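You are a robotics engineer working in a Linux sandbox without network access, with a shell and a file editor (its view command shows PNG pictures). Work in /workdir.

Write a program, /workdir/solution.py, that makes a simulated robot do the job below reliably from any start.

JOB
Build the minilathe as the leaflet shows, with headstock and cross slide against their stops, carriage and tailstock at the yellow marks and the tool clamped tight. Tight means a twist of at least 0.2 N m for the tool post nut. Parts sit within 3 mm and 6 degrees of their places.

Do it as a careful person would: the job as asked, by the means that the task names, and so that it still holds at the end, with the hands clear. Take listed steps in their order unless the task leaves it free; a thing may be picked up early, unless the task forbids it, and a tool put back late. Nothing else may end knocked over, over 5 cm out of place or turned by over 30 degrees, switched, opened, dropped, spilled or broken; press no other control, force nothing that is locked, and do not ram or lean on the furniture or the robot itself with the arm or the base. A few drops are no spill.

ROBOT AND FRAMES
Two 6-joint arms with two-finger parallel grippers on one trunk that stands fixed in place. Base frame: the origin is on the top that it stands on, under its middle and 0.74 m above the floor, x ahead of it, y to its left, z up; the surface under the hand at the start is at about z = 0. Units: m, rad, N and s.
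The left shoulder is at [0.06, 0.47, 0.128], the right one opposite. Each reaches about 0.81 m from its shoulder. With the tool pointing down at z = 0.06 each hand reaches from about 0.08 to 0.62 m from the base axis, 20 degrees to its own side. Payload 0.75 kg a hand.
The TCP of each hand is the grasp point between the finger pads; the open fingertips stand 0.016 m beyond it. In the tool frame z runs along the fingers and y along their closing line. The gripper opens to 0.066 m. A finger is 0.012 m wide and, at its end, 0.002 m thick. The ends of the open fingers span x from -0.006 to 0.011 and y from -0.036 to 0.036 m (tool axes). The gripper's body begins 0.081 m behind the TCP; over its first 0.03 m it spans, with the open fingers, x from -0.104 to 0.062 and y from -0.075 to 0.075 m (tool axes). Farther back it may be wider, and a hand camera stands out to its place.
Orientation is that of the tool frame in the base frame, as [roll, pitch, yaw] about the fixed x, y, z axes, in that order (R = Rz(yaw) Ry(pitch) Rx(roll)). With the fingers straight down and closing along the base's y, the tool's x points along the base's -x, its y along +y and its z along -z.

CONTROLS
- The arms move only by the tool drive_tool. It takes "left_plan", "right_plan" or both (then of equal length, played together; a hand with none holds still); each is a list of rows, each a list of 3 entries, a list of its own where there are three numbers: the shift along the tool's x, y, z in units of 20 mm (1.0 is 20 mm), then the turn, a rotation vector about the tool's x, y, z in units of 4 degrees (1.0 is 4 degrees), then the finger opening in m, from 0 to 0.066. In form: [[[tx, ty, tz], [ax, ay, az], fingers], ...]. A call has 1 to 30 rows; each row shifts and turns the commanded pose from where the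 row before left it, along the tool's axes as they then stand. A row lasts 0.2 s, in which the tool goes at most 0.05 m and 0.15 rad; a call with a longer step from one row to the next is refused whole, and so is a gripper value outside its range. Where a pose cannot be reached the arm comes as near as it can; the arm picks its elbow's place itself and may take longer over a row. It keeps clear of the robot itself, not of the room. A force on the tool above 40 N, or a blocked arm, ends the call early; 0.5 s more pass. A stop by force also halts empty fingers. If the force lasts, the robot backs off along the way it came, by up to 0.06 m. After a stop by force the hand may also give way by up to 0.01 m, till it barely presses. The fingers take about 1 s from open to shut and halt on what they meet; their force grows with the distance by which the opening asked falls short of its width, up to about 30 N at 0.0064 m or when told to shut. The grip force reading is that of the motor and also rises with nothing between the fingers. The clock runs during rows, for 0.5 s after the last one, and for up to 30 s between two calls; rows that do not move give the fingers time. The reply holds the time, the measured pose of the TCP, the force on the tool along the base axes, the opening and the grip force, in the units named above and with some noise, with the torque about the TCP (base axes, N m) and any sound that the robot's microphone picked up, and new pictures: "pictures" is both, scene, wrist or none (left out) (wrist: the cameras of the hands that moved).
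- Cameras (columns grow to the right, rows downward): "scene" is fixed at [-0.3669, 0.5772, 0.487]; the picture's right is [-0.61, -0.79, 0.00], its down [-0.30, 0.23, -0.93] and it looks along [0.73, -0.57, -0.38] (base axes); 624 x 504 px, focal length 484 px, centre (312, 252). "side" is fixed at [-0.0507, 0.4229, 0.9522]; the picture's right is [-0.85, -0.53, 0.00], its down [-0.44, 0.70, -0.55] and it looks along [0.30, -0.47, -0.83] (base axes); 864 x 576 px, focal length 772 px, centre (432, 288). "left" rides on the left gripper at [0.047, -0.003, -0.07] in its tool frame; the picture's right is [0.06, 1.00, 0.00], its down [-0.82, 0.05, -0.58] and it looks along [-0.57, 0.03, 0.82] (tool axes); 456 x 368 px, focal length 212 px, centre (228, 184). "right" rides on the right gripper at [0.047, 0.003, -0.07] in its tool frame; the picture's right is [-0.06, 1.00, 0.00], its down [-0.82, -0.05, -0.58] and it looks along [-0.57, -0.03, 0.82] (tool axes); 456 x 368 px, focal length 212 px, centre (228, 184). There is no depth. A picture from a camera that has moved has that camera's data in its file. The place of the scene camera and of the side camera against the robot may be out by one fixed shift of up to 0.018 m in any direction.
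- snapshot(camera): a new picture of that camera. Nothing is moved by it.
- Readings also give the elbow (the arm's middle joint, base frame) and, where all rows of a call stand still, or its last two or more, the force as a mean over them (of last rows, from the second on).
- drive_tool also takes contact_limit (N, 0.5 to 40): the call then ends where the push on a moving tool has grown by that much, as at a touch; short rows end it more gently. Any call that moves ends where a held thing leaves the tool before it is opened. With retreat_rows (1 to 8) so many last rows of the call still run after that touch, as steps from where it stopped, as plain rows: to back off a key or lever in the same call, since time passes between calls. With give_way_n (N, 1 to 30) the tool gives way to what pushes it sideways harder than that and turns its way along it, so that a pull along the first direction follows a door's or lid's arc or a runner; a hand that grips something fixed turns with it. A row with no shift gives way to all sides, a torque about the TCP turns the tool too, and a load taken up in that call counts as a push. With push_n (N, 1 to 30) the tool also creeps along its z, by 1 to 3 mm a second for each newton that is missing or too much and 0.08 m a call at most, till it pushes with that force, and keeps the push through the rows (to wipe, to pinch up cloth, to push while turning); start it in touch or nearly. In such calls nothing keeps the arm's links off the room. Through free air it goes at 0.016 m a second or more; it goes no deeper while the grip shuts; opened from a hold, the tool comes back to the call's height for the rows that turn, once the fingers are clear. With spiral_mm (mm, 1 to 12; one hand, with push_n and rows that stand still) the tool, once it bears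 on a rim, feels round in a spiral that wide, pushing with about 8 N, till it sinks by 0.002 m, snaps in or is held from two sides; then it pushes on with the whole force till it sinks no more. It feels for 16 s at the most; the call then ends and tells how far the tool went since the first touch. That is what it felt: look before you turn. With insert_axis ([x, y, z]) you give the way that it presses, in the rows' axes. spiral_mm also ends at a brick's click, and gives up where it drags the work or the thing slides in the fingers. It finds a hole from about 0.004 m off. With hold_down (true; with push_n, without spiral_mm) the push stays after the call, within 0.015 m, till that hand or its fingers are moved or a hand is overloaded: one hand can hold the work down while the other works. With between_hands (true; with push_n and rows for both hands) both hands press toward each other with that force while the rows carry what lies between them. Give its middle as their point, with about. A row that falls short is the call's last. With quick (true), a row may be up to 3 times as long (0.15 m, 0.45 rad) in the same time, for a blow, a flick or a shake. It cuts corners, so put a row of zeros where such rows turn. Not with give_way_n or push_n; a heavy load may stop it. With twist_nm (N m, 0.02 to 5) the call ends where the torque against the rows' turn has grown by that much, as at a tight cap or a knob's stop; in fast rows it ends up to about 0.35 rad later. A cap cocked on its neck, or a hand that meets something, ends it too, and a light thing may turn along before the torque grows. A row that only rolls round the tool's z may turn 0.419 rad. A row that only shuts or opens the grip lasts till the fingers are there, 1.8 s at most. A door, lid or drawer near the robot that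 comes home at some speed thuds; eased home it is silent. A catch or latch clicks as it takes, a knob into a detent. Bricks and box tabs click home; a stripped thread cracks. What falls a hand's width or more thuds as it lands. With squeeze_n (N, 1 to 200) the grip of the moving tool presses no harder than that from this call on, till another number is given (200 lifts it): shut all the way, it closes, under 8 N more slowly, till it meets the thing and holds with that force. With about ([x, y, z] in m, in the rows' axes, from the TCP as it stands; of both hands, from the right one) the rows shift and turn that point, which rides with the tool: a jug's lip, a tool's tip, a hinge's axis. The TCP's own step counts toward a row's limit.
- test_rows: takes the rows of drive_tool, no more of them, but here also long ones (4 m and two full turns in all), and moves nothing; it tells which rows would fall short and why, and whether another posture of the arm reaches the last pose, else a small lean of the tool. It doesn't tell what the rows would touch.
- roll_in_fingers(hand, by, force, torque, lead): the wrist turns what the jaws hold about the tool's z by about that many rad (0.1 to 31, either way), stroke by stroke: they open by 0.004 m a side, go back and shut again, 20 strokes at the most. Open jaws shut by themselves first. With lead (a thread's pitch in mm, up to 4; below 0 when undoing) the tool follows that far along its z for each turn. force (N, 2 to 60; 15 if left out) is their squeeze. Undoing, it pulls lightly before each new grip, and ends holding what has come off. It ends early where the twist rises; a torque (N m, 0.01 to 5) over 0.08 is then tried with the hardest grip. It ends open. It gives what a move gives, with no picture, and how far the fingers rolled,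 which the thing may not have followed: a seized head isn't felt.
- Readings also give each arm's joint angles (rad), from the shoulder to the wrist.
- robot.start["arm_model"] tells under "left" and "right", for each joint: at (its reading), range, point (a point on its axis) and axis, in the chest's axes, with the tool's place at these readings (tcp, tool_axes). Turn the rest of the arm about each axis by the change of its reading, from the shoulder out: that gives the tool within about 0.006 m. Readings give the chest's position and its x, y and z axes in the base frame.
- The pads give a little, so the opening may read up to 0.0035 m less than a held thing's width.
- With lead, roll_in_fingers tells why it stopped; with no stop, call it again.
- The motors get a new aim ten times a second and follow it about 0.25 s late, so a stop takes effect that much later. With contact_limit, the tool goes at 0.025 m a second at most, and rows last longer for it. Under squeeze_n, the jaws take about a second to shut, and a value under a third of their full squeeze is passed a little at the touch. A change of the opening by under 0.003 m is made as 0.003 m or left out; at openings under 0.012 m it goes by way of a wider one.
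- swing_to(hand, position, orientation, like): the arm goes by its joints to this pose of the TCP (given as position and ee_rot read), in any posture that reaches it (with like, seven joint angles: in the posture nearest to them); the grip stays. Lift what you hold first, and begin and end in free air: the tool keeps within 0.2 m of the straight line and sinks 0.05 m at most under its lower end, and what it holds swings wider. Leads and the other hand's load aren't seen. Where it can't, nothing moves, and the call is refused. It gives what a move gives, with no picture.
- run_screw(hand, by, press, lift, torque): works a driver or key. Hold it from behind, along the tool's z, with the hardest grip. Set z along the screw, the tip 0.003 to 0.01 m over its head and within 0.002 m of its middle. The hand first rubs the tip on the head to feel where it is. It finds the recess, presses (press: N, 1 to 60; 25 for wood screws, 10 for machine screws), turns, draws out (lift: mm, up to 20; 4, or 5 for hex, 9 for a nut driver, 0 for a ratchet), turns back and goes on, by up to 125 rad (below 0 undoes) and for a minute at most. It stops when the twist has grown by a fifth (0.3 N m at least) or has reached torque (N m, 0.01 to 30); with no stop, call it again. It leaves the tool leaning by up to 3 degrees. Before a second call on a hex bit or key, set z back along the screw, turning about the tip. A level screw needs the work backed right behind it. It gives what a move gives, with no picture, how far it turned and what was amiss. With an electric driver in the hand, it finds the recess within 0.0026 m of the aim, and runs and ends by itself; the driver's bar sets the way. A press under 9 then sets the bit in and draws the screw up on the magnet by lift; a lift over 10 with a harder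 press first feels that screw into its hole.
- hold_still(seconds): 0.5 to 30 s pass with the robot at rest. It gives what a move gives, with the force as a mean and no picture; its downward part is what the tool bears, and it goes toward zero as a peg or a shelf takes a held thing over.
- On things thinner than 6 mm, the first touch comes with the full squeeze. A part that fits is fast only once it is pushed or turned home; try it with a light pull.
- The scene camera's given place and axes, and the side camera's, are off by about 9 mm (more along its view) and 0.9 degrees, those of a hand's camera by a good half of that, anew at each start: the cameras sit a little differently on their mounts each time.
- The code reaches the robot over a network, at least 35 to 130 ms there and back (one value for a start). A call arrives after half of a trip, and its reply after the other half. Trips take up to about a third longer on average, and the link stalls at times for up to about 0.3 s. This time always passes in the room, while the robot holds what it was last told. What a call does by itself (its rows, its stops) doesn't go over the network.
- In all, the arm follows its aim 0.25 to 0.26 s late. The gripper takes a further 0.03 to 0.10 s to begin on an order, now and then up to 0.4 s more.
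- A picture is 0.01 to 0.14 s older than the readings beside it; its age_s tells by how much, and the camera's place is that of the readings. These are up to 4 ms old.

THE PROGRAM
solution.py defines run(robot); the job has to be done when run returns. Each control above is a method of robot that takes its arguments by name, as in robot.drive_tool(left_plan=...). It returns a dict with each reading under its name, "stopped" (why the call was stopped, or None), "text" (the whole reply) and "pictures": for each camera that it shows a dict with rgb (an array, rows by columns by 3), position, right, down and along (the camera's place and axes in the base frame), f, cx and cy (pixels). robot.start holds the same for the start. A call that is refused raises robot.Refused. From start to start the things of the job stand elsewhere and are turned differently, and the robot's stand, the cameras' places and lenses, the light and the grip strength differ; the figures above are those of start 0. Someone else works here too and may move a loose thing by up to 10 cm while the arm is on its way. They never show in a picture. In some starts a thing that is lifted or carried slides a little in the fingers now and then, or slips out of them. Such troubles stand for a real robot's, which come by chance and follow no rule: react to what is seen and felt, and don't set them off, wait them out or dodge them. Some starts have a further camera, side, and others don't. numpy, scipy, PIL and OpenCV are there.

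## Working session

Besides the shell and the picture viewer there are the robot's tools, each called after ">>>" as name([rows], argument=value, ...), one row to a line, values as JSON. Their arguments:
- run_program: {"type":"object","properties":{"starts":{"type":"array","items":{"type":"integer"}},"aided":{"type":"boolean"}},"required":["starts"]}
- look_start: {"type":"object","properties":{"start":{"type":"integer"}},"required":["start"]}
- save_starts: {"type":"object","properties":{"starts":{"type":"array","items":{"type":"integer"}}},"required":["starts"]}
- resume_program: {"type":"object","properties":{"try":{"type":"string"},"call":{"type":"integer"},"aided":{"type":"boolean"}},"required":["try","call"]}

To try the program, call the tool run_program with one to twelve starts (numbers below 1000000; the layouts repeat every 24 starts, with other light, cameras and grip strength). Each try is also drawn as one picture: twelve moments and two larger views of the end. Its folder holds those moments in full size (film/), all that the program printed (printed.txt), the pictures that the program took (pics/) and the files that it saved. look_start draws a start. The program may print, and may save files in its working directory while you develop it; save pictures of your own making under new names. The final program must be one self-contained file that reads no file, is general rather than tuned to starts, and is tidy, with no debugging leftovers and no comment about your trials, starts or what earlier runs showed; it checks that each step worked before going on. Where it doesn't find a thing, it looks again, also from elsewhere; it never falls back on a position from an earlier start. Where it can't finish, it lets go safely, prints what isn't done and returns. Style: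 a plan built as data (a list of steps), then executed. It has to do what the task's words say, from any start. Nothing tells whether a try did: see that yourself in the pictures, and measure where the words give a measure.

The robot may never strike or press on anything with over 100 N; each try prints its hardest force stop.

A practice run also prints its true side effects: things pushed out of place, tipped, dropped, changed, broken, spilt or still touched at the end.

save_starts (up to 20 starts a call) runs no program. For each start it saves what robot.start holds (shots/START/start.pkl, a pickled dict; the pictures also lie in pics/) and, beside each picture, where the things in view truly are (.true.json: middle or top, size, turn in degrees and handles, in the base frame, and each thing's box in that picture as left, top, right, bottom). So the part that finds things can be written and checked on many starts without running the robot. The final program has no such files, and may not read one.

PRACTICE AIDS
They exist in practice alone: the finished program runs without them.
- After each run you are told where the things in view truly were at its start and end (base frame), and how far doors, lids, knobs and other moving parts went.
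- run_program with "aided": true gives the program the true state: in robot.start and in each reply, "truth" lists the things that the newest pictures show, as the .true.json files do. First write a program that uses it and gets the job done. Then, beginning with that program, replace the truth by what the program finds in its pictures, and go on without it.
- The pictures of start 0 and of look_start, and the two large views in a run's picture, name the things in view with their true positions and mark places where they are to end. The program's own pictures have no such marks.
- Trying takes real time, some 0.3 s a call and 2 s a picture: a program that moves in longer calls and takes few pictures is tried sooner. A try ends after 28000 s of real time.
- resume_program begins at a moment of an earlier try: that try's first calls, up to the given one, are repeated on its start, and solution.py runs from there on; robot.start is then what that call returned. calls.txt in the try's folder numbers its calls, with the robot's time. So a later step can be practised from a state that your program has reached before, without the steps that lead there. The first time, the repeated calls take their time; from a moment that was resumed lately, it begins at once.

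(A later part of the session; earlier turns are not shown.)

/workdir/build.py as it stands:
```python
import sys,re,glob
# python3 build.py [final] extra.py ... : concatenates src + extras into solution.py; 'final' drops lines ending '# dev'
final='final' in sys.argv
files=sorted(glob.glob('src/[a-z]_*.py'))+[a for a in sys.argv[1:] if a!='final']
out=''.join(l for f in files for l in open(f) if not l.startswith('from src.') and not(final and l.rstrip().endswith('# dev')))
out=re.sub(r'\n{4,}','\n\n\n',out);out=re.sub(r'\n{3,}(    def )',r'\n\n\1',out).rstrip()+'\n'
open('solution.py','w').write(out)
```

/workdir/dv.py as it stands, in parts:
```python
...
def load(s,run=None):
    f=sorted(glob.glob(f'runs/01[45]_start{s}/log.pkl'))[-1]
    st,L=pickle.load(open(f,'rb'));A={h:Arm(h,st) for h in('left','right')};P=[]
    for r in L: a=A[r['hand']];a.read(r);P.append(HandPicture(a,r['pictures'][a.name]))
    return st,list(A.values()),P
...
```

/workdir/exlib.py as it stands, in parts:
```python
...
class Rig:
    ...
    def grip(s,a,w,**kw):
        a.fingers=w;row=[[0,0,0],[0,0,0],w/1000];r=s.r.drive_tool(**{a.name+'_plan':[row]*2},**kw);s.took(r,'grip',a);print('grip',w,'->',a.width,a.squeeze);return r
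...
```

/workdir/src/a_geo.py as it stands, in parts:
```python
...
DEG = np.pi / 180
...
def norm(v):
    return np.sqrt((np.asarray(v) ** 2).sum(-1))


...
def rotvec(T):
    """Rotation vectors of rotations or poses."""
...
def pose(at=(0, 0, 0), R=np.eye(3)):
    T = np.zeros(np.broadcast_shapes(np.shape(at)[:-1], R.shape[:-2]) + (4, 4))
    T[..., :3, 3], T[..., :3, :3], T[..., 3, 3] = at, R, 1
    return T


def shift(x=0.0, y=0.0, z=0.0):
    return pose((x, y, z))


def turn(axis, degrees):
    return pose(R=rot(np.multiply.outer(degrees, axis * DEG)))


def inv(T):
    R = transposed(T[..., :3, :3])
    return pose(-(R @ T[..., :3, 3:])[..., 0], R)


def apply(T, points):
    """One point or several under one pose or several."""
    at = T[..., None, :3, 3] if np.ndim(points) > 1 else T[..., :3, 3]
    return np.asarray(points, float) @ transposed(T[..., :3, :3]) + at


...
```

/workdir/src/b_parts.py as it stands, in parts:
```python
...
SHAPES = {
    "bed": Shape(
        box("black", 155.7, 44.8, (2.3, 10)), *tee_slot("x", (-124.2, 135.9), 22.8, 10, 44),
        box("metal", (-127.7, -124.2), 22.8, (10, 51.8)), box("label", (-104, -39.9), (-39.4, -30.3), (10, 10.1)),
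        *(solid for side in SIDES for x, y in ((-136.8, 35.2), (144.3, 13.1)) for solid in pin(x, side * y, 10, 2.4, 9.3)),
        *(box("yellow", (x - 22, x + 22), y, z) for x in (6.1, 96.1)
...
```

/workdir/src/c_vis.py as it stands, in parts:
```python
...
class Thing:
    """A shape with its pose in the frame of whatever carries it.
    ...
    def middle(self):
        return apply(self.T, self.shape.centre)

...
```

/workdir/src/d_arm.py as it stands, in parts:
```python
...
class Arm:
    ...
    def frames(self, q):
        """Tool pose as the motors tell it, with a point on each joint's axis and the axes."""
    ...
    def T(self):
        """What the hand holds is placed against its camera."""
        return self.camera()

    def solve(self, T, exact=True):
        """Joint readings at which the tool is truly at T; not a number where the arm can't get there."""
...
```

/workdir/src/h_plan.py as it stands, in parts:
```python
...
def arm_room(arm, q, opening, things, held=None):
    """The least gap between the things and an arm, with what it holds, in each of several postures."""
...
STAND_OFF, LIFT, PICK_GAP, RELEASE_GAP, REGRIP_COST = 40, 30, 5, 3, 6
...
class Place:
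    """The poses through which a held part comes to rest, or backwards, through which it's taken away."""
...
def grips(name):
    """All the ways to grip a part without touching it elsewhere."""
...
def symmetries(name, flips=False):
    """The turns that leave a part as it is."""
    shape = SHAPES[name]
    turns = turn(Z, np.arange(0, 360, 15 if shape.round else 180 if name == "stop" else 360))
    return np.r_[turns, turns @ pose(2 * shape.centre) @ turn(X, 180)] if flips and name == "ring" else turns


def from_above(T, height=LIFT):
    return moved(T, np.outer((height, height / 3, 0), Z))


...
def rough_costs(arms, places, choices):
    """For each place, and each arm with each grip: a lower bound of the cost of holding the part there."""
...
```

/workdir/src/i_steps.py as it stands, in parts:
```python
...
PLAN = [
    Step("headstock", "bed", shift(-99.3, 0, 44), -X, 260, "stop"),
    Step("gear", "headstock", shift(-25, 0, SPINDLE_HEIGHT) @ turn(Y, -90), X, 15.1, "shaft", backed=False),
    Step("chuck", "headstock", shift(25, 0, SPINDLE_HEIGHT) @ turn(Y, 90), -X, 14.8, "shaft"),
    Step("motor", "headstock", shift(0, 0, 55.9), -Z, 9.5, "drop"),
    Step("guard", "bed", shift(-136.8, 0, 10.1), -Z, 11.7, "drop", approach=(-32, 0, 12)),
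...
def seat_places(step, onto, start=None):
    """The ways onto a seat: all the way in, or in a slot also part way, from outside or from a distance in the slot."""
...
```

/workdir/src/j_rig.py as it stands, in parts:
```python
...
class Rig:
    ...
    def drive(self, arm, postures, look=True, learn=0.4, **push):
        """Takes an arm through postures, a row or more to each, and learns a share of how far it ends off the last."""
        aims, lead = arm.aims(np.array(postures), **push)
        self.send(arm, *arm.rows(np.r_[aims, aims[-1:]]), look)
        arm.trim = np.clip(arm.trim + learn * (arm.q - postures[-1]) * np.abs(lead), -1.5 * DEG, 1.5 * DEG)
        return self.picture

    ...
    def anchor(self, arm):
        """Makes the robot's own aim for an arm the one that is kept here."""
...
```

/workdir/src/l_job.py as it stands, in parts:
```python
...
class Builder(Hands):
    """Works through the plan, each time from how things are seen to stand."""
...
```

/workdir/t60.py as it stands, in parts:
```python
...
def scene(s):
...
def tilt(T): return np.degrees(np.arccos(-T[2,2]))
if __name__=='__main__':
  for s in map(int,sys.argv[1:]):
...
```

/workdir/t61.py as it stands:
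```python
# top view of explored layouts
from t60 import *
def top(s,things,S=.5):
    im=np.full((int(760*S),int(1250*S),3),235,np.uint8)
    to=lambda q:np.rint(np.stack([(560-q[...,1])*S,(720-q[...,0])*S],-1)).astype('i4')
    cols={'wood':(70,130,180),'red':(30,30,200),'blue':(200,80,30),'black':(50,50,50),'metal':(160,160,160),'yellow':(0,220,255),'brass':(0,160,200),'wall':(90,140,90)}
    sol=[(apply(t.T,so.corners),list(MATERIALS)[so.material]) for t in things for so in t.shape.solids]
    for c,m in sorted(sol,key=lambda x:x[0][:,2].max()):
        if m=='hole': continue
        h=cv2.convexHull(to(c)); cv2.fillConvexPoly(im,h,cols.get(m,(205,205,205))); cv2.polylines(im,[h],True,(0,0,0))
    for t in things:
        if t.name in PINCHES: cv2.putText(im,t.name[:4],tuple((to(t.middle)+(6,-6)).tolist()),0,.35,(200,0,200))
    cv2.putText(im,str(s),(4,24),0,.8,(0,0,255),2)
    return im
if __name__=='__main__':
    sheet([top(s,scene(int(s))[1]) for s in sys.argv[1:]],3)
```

View /workdir/v/a.png

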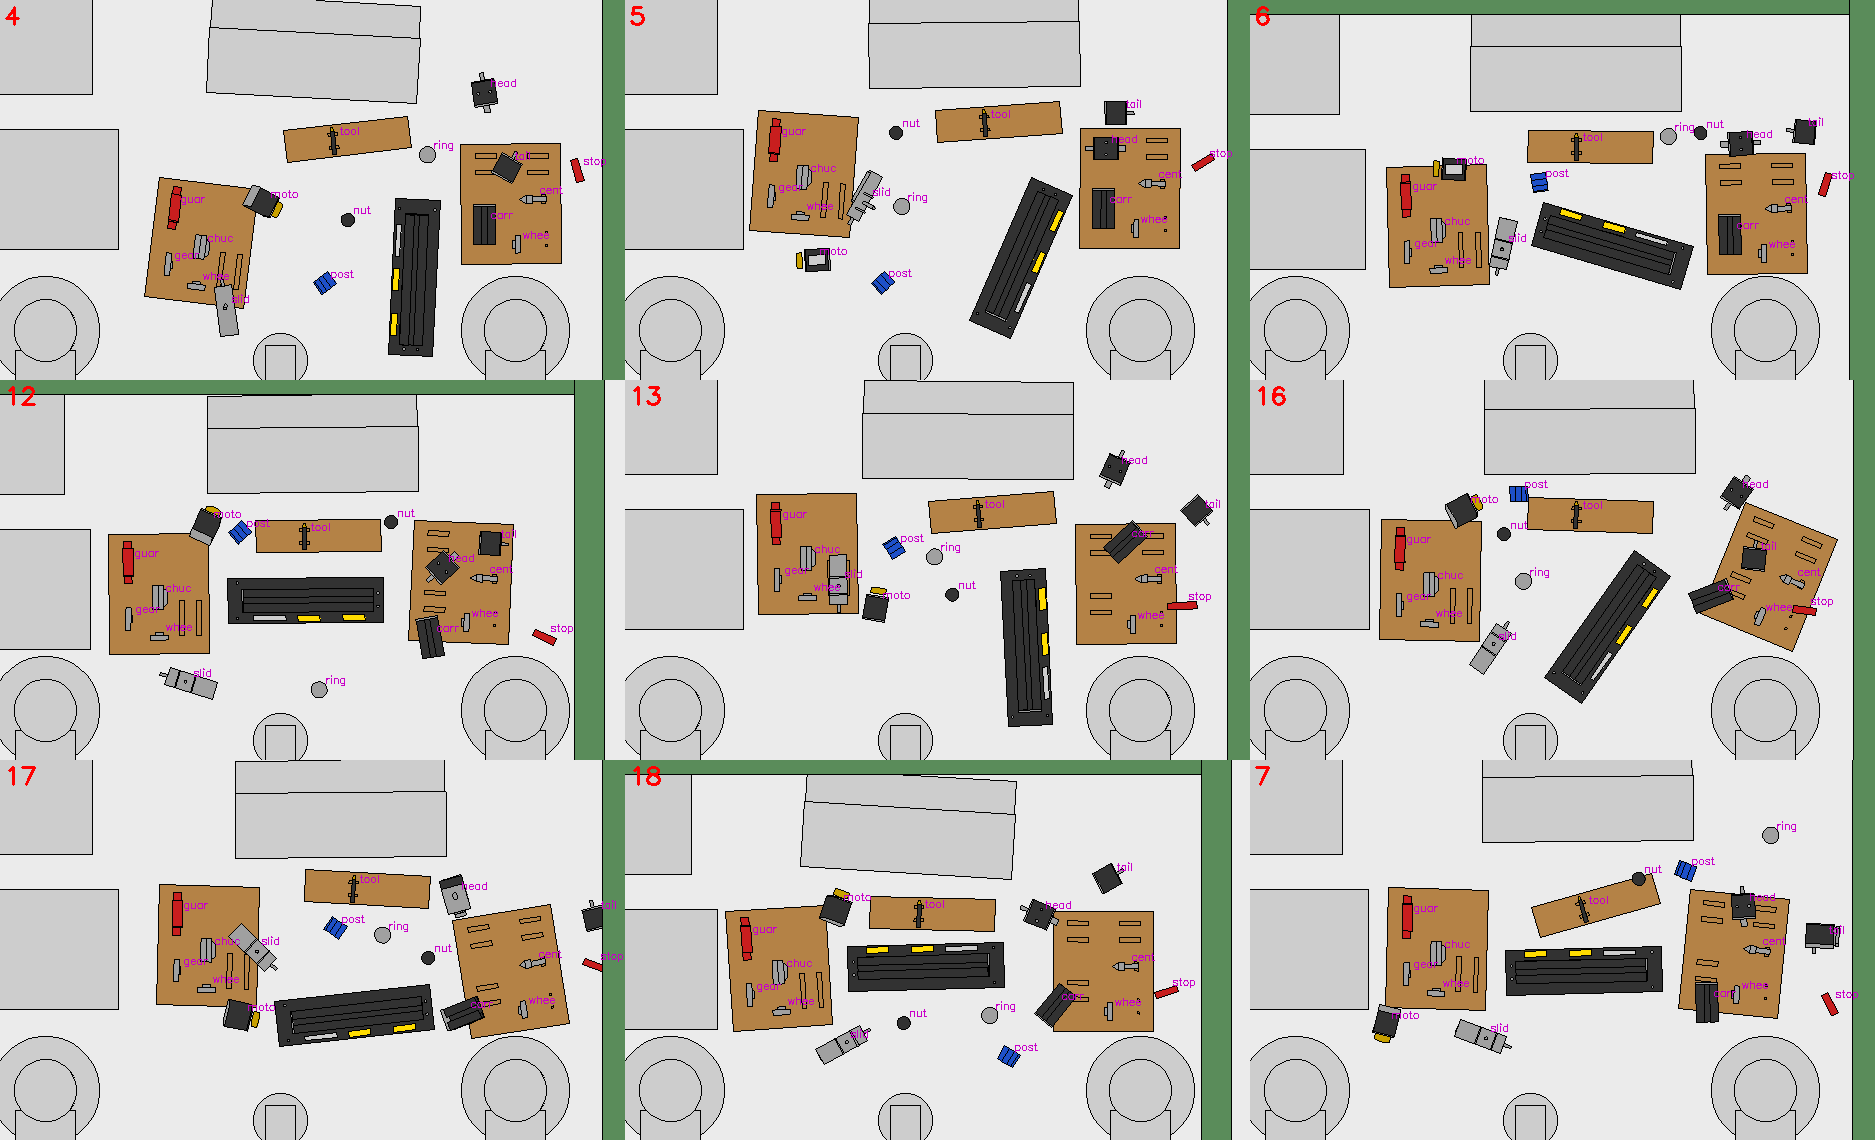

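```bash
cd /workdir; export OMP_NUM_THREADS=1; cat > t62.py <<'EOF'
# why a step can't be planned: t62.py 5:ring 6:stop ...
from t60 import *
from collections import Counter
def upto(s,name):
    A,things,pic=scene(s);idx=int(name) if name.isdigit() else [st.part for st in PLAN].index(name)
    for st in PLAN[:idx+1]:
        onto=[t for t in things if t.name==st.onto][0];free=[t for t in things if t.name==st.part and not t.carrier]
        if not free: things.append(Thing(st.part,SHAPES[st.part],st.seat,onto));continue
        part=min(free,key=lambda thing: norm(thing.middle - apply(onto.T, st.seat[:3, 3])))
        if st is not PLAN[idx]: part.carrier=onto;part.local=st.seat
    return A,[t for t in things if t is not part],pic,st,part,onto
def why(arm,grip,place,part,things):
    tools = place.path @ grip.T
    tools = np.r_[tools, tools[-1] @ pose(np.outer((0, 0.2, 0.5, 1), -STAND_OFF * Z))]
    q = arm.solve(tools);count=len(place.path)
    if not np.isfinite(q).all(): return 'reach',-99
    if not np.abs(np.diff(q, axis=0)).max() < 25 * DEG: return 'jump',-99
    f=lambda th:min(arm_room(arm, q[:count], grip.width, th).min(), arm_room(arm, q[count:], grip.width + 2 * place.gap, th).min())
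    l=f(things)
    if l>=0.4: return 'OK',l
    if f([])<0.4: return 'table/foot',l
    return min(things,key=lambda t:f([t])).name,l
if __name__=='__main__':
  for a in sys.argv[1:]:
    s,name=a.split(':');A,oth,pic,st,part,onto=upto(int(s),name)
    ch=grips(part.name);holds=list(product(A,ch))
    print(a,'at',part.middle.round(),'z axis',part.T[:3,2].round(2),'lowest',apply(part.T,part.shape.corners)[:,2].min().round(1),'grips',len(ch))
    for lab,pl in (('src',[Place(from_above(part.T@S),PICK_GAP) for S in symmetries(part.name,True)]),('seat',seat_places(st,onto))):
        c=rough_costs(A,pl,ch);ij=np.argwhere(np.isfinite(c));ij=ij[np.argsort(c[np.isfinite(c)])][:: max(1,len(ij)//60)]
        R=[(holds[j][0].name[0],*why(*holds[j],pl[i],part,oth)) for i,j in ij]
        print('  ',lab,np.isfinite(c).sum(),{k[0]+':'+k[1]:(n,round(max(r[2] for r in R if r[:2]==k),1)) for k,n in Counter(r[:2] for r in R).items()})
EOF
python3 t62.py 5:ring 6:stop 7:post 7:ring 8:tailstock 12:ring 12:stop 13:gear 16:post 18:tool 23:tailstock 20:tool 20:carriage 20:tailstock 20:stop 20:15 4:carriage 4:centre 4:stop 4:15 | sed 's/np.float64//g'
```

```text
5:ring at [308.   7.   3.] z axis [-0.   -0.01  1.  ] lowest -1.5 grips 96
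   src 0 {}
   seat 802 {'r:tool': (12, (0.1)), 'r:post': (23, (0.4)), 'r:OK': (10, (1.8)), 'r:room': (3, (-7.7)), 'r:motor': (2, (-0.6)), 'r:table/foot': (3, (-3.9)), 'r:right tray': (1, (-7.7)), 'r:bed': (2, (-10.4)), 'r:reach': (4, -99), 'l:chuck': (1, (-5.9)), 'l:carriage': (1, (-2.3))}
6:stop at [ 353. -589.   20.] z axis [-0.01  0.01 -1.  ] lowest -1.4 grips 240
   src 80 {'r:room': (54, (-4.3)), 'r:OK': (10, (11.5)), 'r:right tray': (8, (-1.2)), 'r:table/foot': (8, (-10.1))}
   seat 122 {'r:tailstock': (14, (-3.0)), 'l:bed': (4, (0.0)), 'l:OK': (14, (4.7)), 'r:OK': (8, (3.4)), 'r:slide': (1, (-9.7)), 'r:nut': (3, (-1.1)), 'l:tailstock': (6, (-12.3)), 'r:post': (1, (-9.4)), 'r:centre': (2, (-7.6)), 'l:reach': (4, -99), 'r:chuck': (1, (-10.1)), 'r:bed': (1, (-3.0)), 'r:table/foot': (1, (-5.6)), 'r:reach': (1, -99)}
7:post at [ 499. -310.    4.] z axis [-0.06  0.09  0.99] lowest -4.7 grips 192
   src 0 {}
   seat 85 {'r:slide': (14, (0.2)), 'r:motor': (15, (-0.9)), 'r:headstock': (3, (-12.6)), 'r:OK': (24, (4.2)), 'l:slide': (12, (0.0)), 'l:reach': (4, -99), 'l:bed': (2, (-6.3)), 'r:reach': (11, -99)}
7:ring at [ 570. -480.    1.] z axis [-0.02  0.02  1.  ] lowest -2.9 grips 96
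   src 0 {}
   seat 1074 {'r:OK': (6, (1.8)), 'r:tool': (4, (-2.2)), 'r:post': (19, (0.4)), 'r:motor': (10, (-0.4)), 'l:tool': (3, (-1.8)), 'l:post': (2, (-1.3)), 'l:OK': (4, (1.6)), 'r:reach': (9, -99), 'r:headstock': (1, (-24.3)), 'l:reach': (3, -99), 'l:bed': (1, (-12.0)), 'r:table/foot': (2, (-24.8))}
8:tailstock at [ 358. -640.   32.] z axis [ 0.03 -0.03  1.  ] lowest -1.9 grips 84
   src 21 {'r:room': (18, (-17.8)), 'r:table/foot': (1, (-18.6)), 'r:reach': (2, -99)}
   seat 40 {'r:OK': (6, (22.4)), 'r:room': (8, (-12.4)), 'r:nut': (2, (-2.1)), 'r:reach': (6, -99), 'r:motor': (2, (-15.5)), 'r:headstock': (2, (-20.4)), 'r:table/foot': (6, (-5.4)), 'l:reach': (8, -99)}
12:ring at [101. -77.   4.] z axis [0.01 0.01 1.  ] lowest 0.3 grips 96
   src 0 {}
   seat 1090 {'r:tool': (10, (-1.1)), 'r:post': (11, (0.4)), 'r:OK': (10, (1.8)), 'l:tool': (1, (-3.0)), 'l:motor': (7, (0.2)), 'l:post': (4, (-1.5)), 'r:bed': (1, (-4.5)), 'l:OK': (2, (1.8)), 'r:reach': (6, -99), 'l:reach': (5, -99), 'r:motor': (1, (-1.3)), 'l:headstock': (2, (-16.2)), 'l:table/foot': (1, (-28.2))}
12:stop at [ 206. -527.   20.] z axis [ 0. -0.  1.] lowest -0.6 grips 240
   src 46 {'r:room': (14, (-26.0)), 'r:table/foot': (32, (-10.4))}
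   seat 104 {'r:OK': (26, (4.2)), 'r:nut': (6, (-1.1)), 'r:tailstock': (32, (-3.0)), 'r:bed': (8, (0.0)), 'r:slide': (2, (-9.7)), 'r:post': (2, (-9.4)), 'r:right tray': (4, (-4.4)), 'r:centre': (4, (-7.6)), 'r:chuck': (2, (-10.1)), 'l:post': (2, (-9.4)), 'l:centre': (4, (-7.6)), 'r:motor': (4, (-18.6)), 'l:motor': (4, (-19.5)), 'l:chuck': (2, (-10.1)), 'r:reach': (2, -99)}
13:gear at [321. 255.  34.] z axis [-0.01  1.   -0.01] lowest 10.9 grips 96
   src 452 {'l:OK': (9, (7.0)), 'l:guard': (15, (-5.0)), 'l:room': (16, (-0.2)), 'l:left tray': (6, (-0.2)), 'l:chuck': (6, (-3.1)), 'l:slide': (1, (-9.6)), 'l:wheel': (1, (-5.1)), 'l:jump': (2, -99), 'l:reach': (8, -99), 'r:slide': (1, (-9.6))}
   seat 432 {'r:headstock': (34, (-0.9)), 'r:bed': (3, (-4.9)), 'r:reach': (6, -99), 'r:table/foot': (17, (-3.9)), 'r:room': (1, (-18.9)), 'l:reach': (1, -99)}
16:post at [493.  23.   6.] z axis [-0. -0.  1.] lowest -0.3 grips 192
   src 18 {'l:leaflet': (5, (-0.0)), 'l:table/foot': (2, (-3.2)), 'r:table/foot': (2, (-3.2)), 'r:leaflet': (2, (-5.4)), 'l:back tray': (5, (-0.5)), 'r:back tray': (2, (-2.4))}
   seat 68 {'r:slide': (25, (0.4)), 'r:OK': (21, (4.2)), 'r:motor': (2, (-0.9)), 'r:bed': (4, (-6.3)), 'l:slide': (6, (0.2)), 'l:reach': (2, -99), 'l:OK': (2, (1.6)), 'r:reach': (4, -99), 'l:carriage': (2, (-1.7))}
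18:tool at [413. -27.  23.] z axis [-0.    0.03  1.  ] lowest 18.8 grips 144
   src 38 {'r:slide': (11, (-2.6)), 'r:chuck': (4, (-8.8)), 'l:slide': (7, (-5.4)), 'l:chuck': (4, (-8.8)), 'r:carriage': (1, (-9.1)), 'l:carriage': (1, (-9.0)), 'r:reach': (6, -99), 'l:reach': (4, -99)}
   seat 52 {'r:OK': (12, (4.0)), 'r:slide': (5, (-1.1)), 'r:motor': (1, (-2.4)), 'l:OK': (2, (1.7)), 'r:reach': (6, -99), 'l:reach': (6, -99), 'l:slide': (3, (-1.1)), 'l:motor': (1, (-2.4)), 'r:table/foot': (8, (-9.2)), 'l:table/foot': (8, (-7.6))}
23:tailstock at [ 455. -532.   33.] z axis [-0.01  0.01  1.  ] lowest -1.1 grips 84
   src 21 {'r:room': (18, (-3.3)), 'r:right tray': (1, (-6.3)), 'r:table/foot': (1, (-67.9)), 'r:reach': (1, -99)}
   seat 62 {'r:OK': (36, (22.6)), 'r:nut': (2, (-2.1)), 'r:motor': (2, (-15.5)), 'r:stop': (2, (-9.6)), 'r:ring': (2, (-4.7)), 'l:reach': (5, -99), 'l:headstock': (3, (-20.4)), 'l:slide': (2, (-8.6)), 'r:reach': (5, -99), 'l:motor': (2, (-43.9)), 'r:headstock': (1, (-20.4))}
20:tool at [462. -50.  23.] z axis [-0.    0.02  1.  ] lowest 18.9 grips 144
   src 28 {'r:motor': (14, (-6.5)), 'r:headstock': (4, (-23.1)), 'l:headstock': (4, (-23.1)), 'l:motor': (6, (-21.5))}
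   seat 75 {'r:motor': (3, (-2.4)), 'r:slide': (5, (-1.1)), 'l:OK': (20, (4.0)), 'r:OK': (12, (4.0)), 'r:chuck': (8, (-5.5)), 'r:table/foot': (12, (-7.3)), 'l:reach': (4, -99), 'l:table/foot': (10, (-4.9)), 'r:reach': (1, -99)}
20:carriage at [ 256. -308.   29.] z axis [-0. -0.  1.] lowest 12.5 grips 132
   src 27 {'r:OK': (15, (8.0)), 'r:room': (8, (-15.5)), 'r:right tray': (3, (-1.3)), 'r:reach': (1, -99)}
   seat 114 {'r:reach': (84, -99), 'l:reach': (30, -99)}
20:tailstock at [ 296. -531.   21.] z axis [ 0.14 -0.99 -0.  ] lowest -1.9 grips 84
   src 13 {'r:room': (6, (-26.4)), 'r:stop': (5, (-2.3)), 'r:right tray': (2, (-3.4))}
   seat 41 {'r:nut': (2, (-2.1)), 'r:OK': (2, (4.1)), 'r:reach': (11, -99), 'r:motor': (4, (-15.5)), 'r:ring': (2, (-4.7)), 'r:headstock': (2, (-20.4)), 'r:slide': (2, (-8.6)), 'l:reach': (8, -99), 'l:ring': (2, (-4.7)), 'l:motor': (2, (-15.5)), 'l:slide': (2, (-8.6)), 'l:headstock': (2, (-20.4))}
20:stop at [ 239. -537.   19.] z axis [-0.01 -0.    1.  ] lowest -2.0 grips 240
   src 74 {'r:room': (38, (-0.4)), 'r:table/foot': (24, (0.2)), 'r:OK': (4, (1.6)), 'r:right tray': (4, (-0.8)), 'r:reach': (4, -99)}
   seat 40 {'r:post': (2, (-9.4)), 'r:slide': (2, (-9.7)), 'r:centre': (4, (-7.6)), 'r:tailstock': (4, (-7.3)), 'r:motor': (4, (-17.7)), 'r:nut': (2, (-8.2)), 'r:chuck': (2, (-10.1)), 'l:post': (2, (-9.4)), 'l:centre': (4, (-7.6)), 'l:slide': (2, (-9.7)), 'l:tailstock': (4, (-7.2)), 'l:chuck': (2, (-10.1)), 'l:nut': (2, (-8.2)), 'l:motor': (4, (-22.1))}
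20:15 at [ 219. -374.   29.] z axis [ 0.05 -1.    0.04] lowest 11.7 grips 96
   src 358 {'r:OK': (22, (11.3)), 'r:room': (3, (-2.9)), 'r:table/foot': (22, (-2.1)), 'r:right tray': (18, (-1.8)), 'r:reach': (7, -99)}
   seat 652 {'r:tailstock': (17, (-1.1)), 'l:tailstock': (12, (-1.7)), 'r:reach': (8, -99), 'r:headstock': (3, (-19.0)), 'r:post': (1, (-6.6)), 'l:headstock': (2, (-15.5)), 'r:table/foot': (2, (-42.2)), 'l:post': (1, (-9.3)), 'r:slide': (1, (-8.9)), 'l:nut': (1, (-7.6)), 'r:chuck': (2, (-30.0)), 'l:ring': (1, (-6.1)), 'r:motor': (3, (-35.3)), 'l:reach': (6, -99), 'r:nut': (1, (-8.5)), 'l:chuck': (1, (-20.2)), 'l:motor': (3, (-26.3)), 'l:table/foot': (1, (-43.8))}
4:carriage at [ 272. -408.   30.] z axis [0.   0.01 1.  ] lowest 12.9 grips 132
   src 24 {'r:OK': (12, (7.4)), 'r:tailstock': (6, (-1.1)), 'r:table/foot': (6, (-0.5))}
   seat 44 {'r:reach': (44, -99)}
4:centre at [ 323. -505.   27.] z axis [-0.01  1.    0.04] lowest 19.1 grips 96
   src 432 {'r:OK': (15, (4.8)), 'r:right tray': (15, (0.3)), 'r:room': (15, (-14.0)), 'r:table/foot': (11, (-9.8)), 'r:guard': (1, (-6.0)), 'r:motor': (1, (-35.7)), 'r:reach': (3, -99), 'r:wheel': (1, (-5.6))}
   seat 546 {'r:room': (5, (-9.6)), 'r:nut': (3, (-1.6)), 'r:motor': (15, (-8.4)), 'r:table/foot': (17, (-3.1)), 'r:headstock': (7, (-21.9)), 'r:ring': (1, (-4.7)), 'r:slide': (1, (-8.6)), 'r:guard': (6, (-30.3)), 'r:bed': (1, (-13.5)), 'r:reach': (3, -99), 'l:slide': (1, (-6.6)), 'l:reach': (1, -99)}
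4:stop at [ 380. -593.   20.] z axis [-0.    0.04  1.  ] lowest -1.6 grips 240
   src 96 {'r:room': (72, (-4.0)), 'r:OK': (16, (13.9)), 'r:right tray': (8, (-2.5))}
   seat 20 {'r:post': (2, (-9.4)), 'r:centre': (4, (-7.6)), 'r:slide': (2, (-9.7)), 'r:chuck': (2, (-10.1)), 'r:tailstock': (4, (-7.3)), 'r:motor': (4, (-18.0)), 'r:nut': (2, (-8.2))}
4:15 at [150. 168.  29.] z axis [-0.99  0.12  0.  ] lowest 11.3 grips 96
   src 262 {'l:OK': (23, (11.8)), 'l:left tray': (29, (-0.4)), 'l:table/foot': (4, (-9.8)), 'r:left tray': (7, (0.1)), 'r:table/foot': (2, (-10.6)), 'l:reach': (1, -99)}
   seat 392 {'r:room': (1, (-21.1)), 'r:tailstock': (11, (-4.0)), 'r:table/foot': (17, (-8.9)), 'r:slide': (1, (-8.9)), 'r:nut': (3, (-5.5)), 'r:headstock': (12, (-15.5)), 'r:reach': (8, -99), 'r:ring': (1, (-6.0)), 'r:chuck': (3, (-21.0)), 'r:motor': (7, (-21.4)), 'r:wheel': (1, (-9.6)), 'r:post': (1, (-9.3))}
```

```bash
cd /workdir; export OMP_NUM_THREADS=1; python3 -c "
import pickle,numpy as np
s=pickle.load(open('runs/028_start20/start.pkl','rb'))
m=s['arm_model']['right'];print({k:(np.degrees(v).round() if k in('range','at') else v) for k,v in m.items()})
"; cat probe.py | head -50; ls runs/027_start0; head -c 1500 runs/027_start0/printed.txt; python3 t61.py 20 8 23 22 21 15
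```

```text
{'at': array([ 27., -22.,   0.,  90.,  -0., 113.,  28.]), 'range': array([[-175.,  175.],
       [-104.,   70.],
       [   0.,    0.],
       [   2.,  178.],
       [-175.,  175.],
       [-105.,  126.],
       [-175.,  175.]]), 'point': [[0.06, -0.47, -0.048], [0.06, -0.47, 0.0], [0.06, -0.47, 0.0], [0.0099, -0.4959, 0.3006], [0.1745, -0.4108, 0.376], [0.2568, -0.3683, 0.4136], [0.2559, -0.3689, 0.3089]], 'axis': [[0.0, 0.0, 1.0], [-0.4591, 0.8884, 0.0], [0.0, 0.0, 0.0], [-0.4591, 0.8884, 0.0], [0.823, 0.4252, 0.3766], [-0.4585, 0.8887, -0.0014], [-0.0081, -0.0057, -1.0]], 'slides': [False, False, False, False, False, False, False], 'tcp': [0.2552, -0.3695, 0.2139], 'tool_axes': [[-1.0, 0.0062, 0.0072], [0.0061, 1.0, -0.0058], [-0.0073, -0.0057, -1.0]]}
def run(robot):
    rig=Builder(robot); arm=rig.arms[0]; rig.anchor(arm); rig.drive(arm,[arm.parked],look=False); rig.anchor(arm)
    rng=np.random.default_rng(1); out=[]; t0=time.time()
    def sample(p): 
        r,w,z,tx,ty,roll=p
        return arm.solve(shift(*arm.shoulder[:2])@turn(Z,w)@shift(r,0,z)@turn(X,tx)@turn(Y,180+ty)@turn(Z,roll))
    lo=np.array([90,-60,10,-60,-60,-180.]);hi=np.array([270,60,200,60,70,180.])
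    for k in range(130):
        if time.time()-t0>200: break
        while True:
            p=rng.uniform(lo,hi); p[0]=rng.uniform(200,270); q=sample(p)
            if np.isfinite(q[0]): break
        qs=list(np.linspace(arm.aim,q,6)[1:]); n=0
        while len(qs)<30 and n<500:
            n+=1; p2=np.clip(p+rng.normal(size=6)*(12,4,12,5,5,10)-(5,0,0,0,0,0),lo,hi); q2=sample(p2)
            if np.isfinite(q2[0]) and np.abs(q2-qs[-1]).max()<0.4: qs.append(q2); p=p2
        poses=arm.frames(np.array([arm.aim]+qs))[0]; steps=inv(poses[:-1])@poses[1:]
        rows=[[(s[:3,3]/20).tolist(),(rotvec(s)/(4*DEG)).tolist(),0.066] for s in steps]
        try: out.append((np.array(qs),robot.test_rows(right_plan=rows)['text']))
        except robot.Refused as e: print('refused',str(e)[:100])
    pickle.dump(out,open('probe.pkl','wb')); pickle.dump({k:v for k,v in robot.start.items() if k!='pictures'},open('start.pkl','wb'))
    print(len(out)); print(out[0][1][:700]); print(out[1][1][:700])
calls.txt
film
film.png
pics
printed.txt
probe.pkl
solution.py
start.pkl
130
right hand would fall short: row 11, 12, 13, 14, 15, 16, 17, 18, 19, 20, 21, 22, 23, 24, 25, 26, 27, 28, 29, 30 (row 11: the arm would meet the robot's body; short by 0.005 m and 0.035 rad; no clear posture reaches the last pose from here; it does with the tool turned by [-0.489, 0.14, 0.105] rad about the base axes)
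right hand would fall short: row 19, 20, 21, 22, 23, 24, 25, 26, 27, 28, 29, 30 (row 19: the arm would meet the robot's body; short by 0.032 m and 0.122 rad; no clear posture reaches the last pose from here)
```

View /workdir/v/a.png

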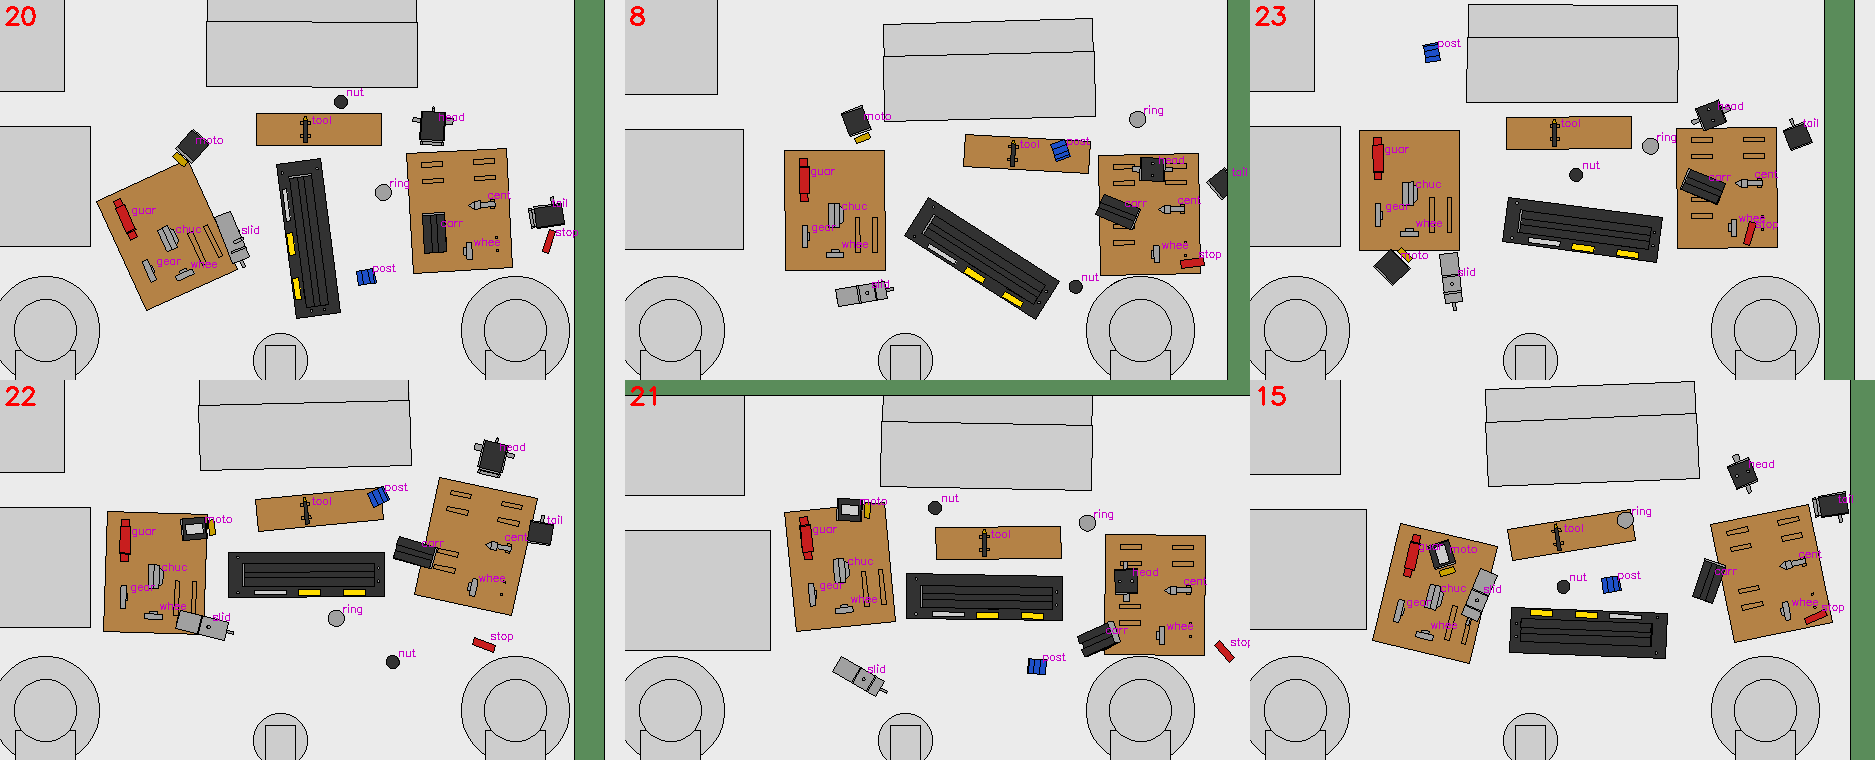

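```bash
cd /workdir; cat > probe2.py <<'EOF'
def run(robot):
    import re
    rig=Builder(robot); rng=np.random.default_rng(1); out=[]; t0=time.time()
    for arm in rig.arms:
      rig.anchor(arm); rig.drive(arm,[arm.parked],look=False); rig.anchor(arm)
      for k in range(22):
        if time.time()-t0>120: break
        while True:
            r,z,tx,ty,roll=rng.uniform([170,20,-30,-40,-180],[420,160,30,40,180])
            q=arm.solve(shift(*arm.shoulder[:2])@turn(Z,-arm.side*60)@shift(r,0,z)@turn(X,tx)@turn(Y,180+ty)@turn(Z,roll))
            if np.isfinite(q[0]): break
        qs=list(np.linspace(arm.aim,q,6)[1:])+[np.r_[w*DEG*np.sign(q[0]),q[1:]] for w in np.linspace(70,118,25)]
        poses=arm.frames(np.array([arm.aim]+qs))[0]; steps=inv(poses[:-1])@poses[1:]
        rows=[[(s[:3,3]/20).tolist(),(rotvec(s)/(4*DEG)).tolist(),0.066] for s in steps]
        try:
            t=robot.test_rows(**{arm.name+'_plan':rows})['text']; m=re.search(r'\(row (\d+): ([^;]*);',t)
            out.append(f"{arm.name} r{r:.0f} z{z:.0f} q{(q/DEG).round()} first {70+2*(int(m[1])-6) if m else None} {m[2] if m else ''} | {t[-110:] if m else ''}")
        except robot.Refused as e: out.append('refused '+str(e)[:100])
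    open('probe.txt','w').write('\n'.join(out))
EOF
python3 build.py devrun.py probe2.py
```

```text
(no output)
```

>>> run_program(starts=[0])

```text
start 0: the program ran to its end; ended at 8 s after 50 calls; force stops 0; side effects: none; picture: runs/029_start0/film.png
truly, at the start (base frame, m): lathe bed middle [0.332, -0.104, 0.026], turned -90.0 degrees; headstock middle [0.367, -0.346, 0.05], turned 64.0 degrees; spindle gear middle [0.271, 0.255, 0.033], turned -86.0 degrees; motor unit middle [0.431, 0.109, 0.032], turned -88.0 degrees; gear guard middle [0.384, 0.25, 0.078], turned -93.0 degrees; lathe chuck middle [0.31, 0.191, 0.035], turned -100.0 degrees; carriage middle [0.223, -0.362, 0.029], turned -155.0 degrees; cross slide middle [0.146, 0.173, 0.028], turned -95.0 degrees; tool post middle [0.162, -0.07, 0.006], turned 40.0 degrees; turning tool middle [0.473, -0.154, 0.023], turned -91.0 degrees; clamp ring middle [0.48, -0.065, 0.016], turned -146.0 degrees; tailstock middle [0.42, -0.492, 0.046], turned -89.0 degrees; tail centre middle [0.349, -0.477, 0.028], turned 91.0 degrees; end stop middle [0.321, -0.572, 0.021], turned -117.0 degrees; handwheel middle [0.233, 0.197, 0.029], turned -93.0 degrees; handwheel middle [0.259, -0.445, 0.029], turned -94.0 degrees
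truly, at the end (base frame, m): lathe bed middle [0.332, -0.104, 0.026], turned -90.0 degrees; headstock middle [0.367, -0.346, 0.05], turned 64.0 degrees; spindle gear middle [0.271, 0.255, 0.033], turned -86.0 degrees; motor unit middle [0.431, 0.109, 0.032], turned -88.0 degrees; gear guard middle [0.384, 0.25, 0.078], turned -93.0 degrees; lathe chuck middle [0.31, 0.191, 0.035], turned -100.0 degrees; carriage middle [0.223, -0.362, 0.029], turned -155.0 degrees; cross slide middle [0.146, 0.173, 0.028], turned -95.0 degrees; tool post middle [0.162, -0.07, 0.006], turned 40.0 degrees; turning tool middle [0.473, -0.154, 0.023], turned -91.0 degrees; clamp ring middle [0.48, -0.065, 0.016], turned -146.0 degrees; tailstock middle [0.42, -0.492, 0.046], turned -89.0 degrees; tail centre middle [0.349, -0.477, 0.028], turned 91.0 degrees; end stop middle [0.321, -0.572, 0.021], turned -117.0 degrees; handwheel middle [0.233, 0.197, 0.029], turned -93.0 degrees; handwheel middle [0.259, -0.445, 0.029], turned -94.0 degrees
```

```bash
cd /workdir; cut -c1-200 runs/029_start0/probe.txt | sed "s/the arm would meet the robot's body/BODY/; s/no clear posture reaches the last pose from here/NOPOST/" | cut -c1-150
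```

```text
right r298 z153 q[ 68.  15.  94. -13. 110. -53.] first 78 BODY | would meet the robot's body; short by 0.006 m and 0.017 rad; no clear posture reaches
right r276 z136 q[  64.  -10.  119.   -5.   75. -165.] first 78 BODY | would meet the robot's body; short by 0.006 m and 0.017 rad; no clear posture r
right r358 z95 q[ 64.  20.  92.  -8.  92. -63.] first 78 BODY | would meet the robot's body; short by 0.008 m and 0.017 rad; no clear posture reaches 
right r283 z39 q[ 65. -13. 148. -20.  23. -65.] first 78 BODY | would meet the robot's body; short by 0.006 m and 0.017 rad; no clear posture reaches 
right r358 z59 q[ 60.  33.  83.  -1. 102. 167.] first 78 BODY | would meet the robot's body; short by 0.007 m and 0.017 rad; no clear posture reaches 
right r351 z96 q[  69.   -9.  132.  -29.   34. -164.] first 78 BODY | would meet the robot's body; short by 0.008 m and 0.017 rad; no clear posture re
right r299 z36 q[ 56.  15. 112.   6.  75.  33.] first 78 BODY | would meet the robot's body; short by 0.007 m and 0.017 rad; no clear posture reaches 
right r399 z26 q[  59.   17.  109.    2.   52. -160.] first 78 BODY | would meet the robot's body; short by 0.009 m and 0.017 rad; no clear posture re
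right r330 z139 q[ 56. -14. 125.   8.  51. 115.] first 78 BODY | would meet the robot's body; short by 0.008 m and 0.017 rad; no clear posture reaches
right r297 z92 q[ 47. -19. 143.  35.  35.  81.] first 78 BODY | would meet the robot's body; short by 0.008 m and 0.017 rad; no clear posture reaches 
right r341 z130 q[ 68.  16.  92. -14.  98. -98.] first 78 BODY | would meet the robot's body; short by 0.007 m and 0.017 rad; no clear posture reaches
right r190 z140 q[ 48.  -6. 122.  12.  99. -30.] first 78 BODY | would meet the robot's body; short by 0.005 m and 0.035 rad; no clear posture reaches
right r239 z21 q[ 54.   5. 129.   7.  64. 110.] first 78 BODY | would meet the robot's body; short by 0.006 m and 0.017 rad; no clear posture reaches 
right r240 z50 q[ 55.   6. 123.   6.  76. 158.] first 78 BODY | would meet the robot's body; short by 0.005 m and 0.017 rad; no clear posture reaches 
right r208 z88 q[ 37. -21. 143.  27.  64.  -3.] first 78 BODY | would meet the robot's body; short by 0.005 m and 0.017 rad; no clear posture reaches 
right r176 z114 q[ 44.  -8. 129.  14.  92. 113.] first 78 BODY | would meet the robot's body; short by 0.004 m and 0.035 rad; no clear posture reaches
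right r335 z54 q[ 49.  -4. 136.  37.  33.  83.] first 78 BODY | would meet the robot's body; short by 0.009 m and 0.035 rad; no clear posture reaches 
right r275 z35 q[ 54.  -7. 140.  14.  40.  65.] first 78 BODY | would meet the robot's body; short by 0.006 m and 0.017 rad; no clear posture reaches 
right r333 z80 q[ 49.  11. 108.  20.  77.  91.] first 78 BODY | would meet the robot's body; short by 0.007 m and 0.017 rad; no clear posture reaches 
right r255 z96 q[ 67.  15. 108.  -9. 100. -77.] first 78 BODY | would meet the robot's body; short by 0.005 m and 0.017 rad; no clear posture reaches 
right r234 z30 q[ 69.   7. 127. -11.  70.  89.] first 78 BODY | would meet the robot's body; short by 0.005 m and 0.017 rad; no clear posture reaches 
right r202 z73 q[ 64. -11. 135.  -4.  70. -10.] first 78 BODY | would meet the robot's body; short by 0.005 m and 0.017 rad; no clear posture reaches 
left r317 z138 q[-69. -11. 121.  17.  62. -34.] first 78 BODY | would meet the robot's body; short by 0.007 m and 0.017 rad; no clear posture reaches 
left r262 z35 q[-44. -11. 147. -37.  37. -25.] first 78 BODY | would meet the robot's body; short by 0.007 m and 0.035 rad; no clear posture reaches t
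left r360 z104 q[-71.  17.  96.  21.  88. -19.] first 78 BODY | would meet the robot's body; short by 0.007 m and 0.017 rad; no clear posture reaches 
left r189 z88 q[-30. -44. 160. -37.  51.  48.] first 78 BODY | would meet the robot's body; short by 0.005 m and 0.017 rad; no clear posture reaches t
left r366 z61 q[ -68.   12.  109.   17.   64. -143.] first 78 BODY | would meet the robot's body; short by 0.007 m and 0.017 rad; no clear posture rea
left r411 z76 q[ -56.   35.   73.   -9.  101. -127.] first 78 BODY | would meet the robot's body; short by 0.009 m and 0.017 rad; no clear posture rea
left r353 z46 q[-56.  -1. 132. -16.  29. 139.] first 78 BODY | would meet the robot's body; short by 0.009 m and 0.017 rad; no clear posture reaches t
left r268 z156 q[-64.  -5. 111.   6.  90.   1.] first 78 BODY | would meet the robot's body; short by 0.006 m and 0.017 rad; no clear posture reaches 
left r360 z70 q[-65.   3. 119.  12.  50. -54.] first 78 BODY | would meet the robot's body; short by 0.007 m and 0.017 rad; no clear posture reaches t
left r296 z22 q[-60.  26. 103.  -0.  88. -77.] first 78 BODY | would meet the robot's body; short by 0.007 m and 0.017 rad; no clear posture reaches t
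left r357 z82 q[ -54.   28.   86.  -11.  101. -161.] first 78 BODY | would meet the robot's body; short by 0.008 m and 0.017 rad; no clear posture rea
left r246 z160 q[-53.  -0. 109.  -9. 101.  50.] first 78 BODY | would meet the robot's body; short by 0.005 m and 0.017 rad; no clear posture reaches 
left r372 z108 q[ -57.   20.   88.   -6.   93. -165.] first 78 BODY | would meet the robot's body; short by 0.008 m and 0.017 rad; no clear posture re
left r282 z72 q[-59. -22. 149.  -5.  23. -95.] first 78 BODY | would meet the robot's body; short by 0.007 m and 0.017 rad; no clear posture reaches t
left r311 z74 q[-70.   6. 116.  16.  71. 112.] first 78 BODY | would meet the robot's body; short by 0.006 m and 0.017 rad; no clear posture reaches t
left r353 z104 q[-55.  19.  93. -10.  93. -80.] first 78 BODY | would meet the robot's body; short by 0.008 m and 0.017 rad; no clear posture reaches 
left r189 z155 q[-62. -15. 123.   2.  94.   8.] first 78 BODY | would meet the robot's body; short by 0.004 m and 0.017 rad; no clear posture reaches 
left r323 z25 q[-50.  17. 112. -17.  69.  46.] first 78 BODY | would meet the robot's body; short by 0.008 m and 0.035 rad; no clear posture reaches t
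left r210 z153 q[ -42.  -23.  130.  -20.   81. -105.] first 78 BODY | would meet the robot's body; short by 0.004 m and 0.017 rad; no clear posture re
left r349 z59 q[-45.  -4. 142. -74.  27. -46.] first 78 BODY | would meet the robot's body; short by 0.008 m and 0.017 rad; no clear posture reaches t
left r218 z95 q[-59.   5. 118.  -2.  93. 166.] first 78 BODY | would meet the robot's body; short by 0.005 m and 0.017 rad; no clear posture reaches t
left r200 z70 q[-40. -11. 138. -21.  70. -54.] first 78 BODY | would meet the robot's body; short by 0.004 m and 0.017 rad; no clear posture reaches t
```

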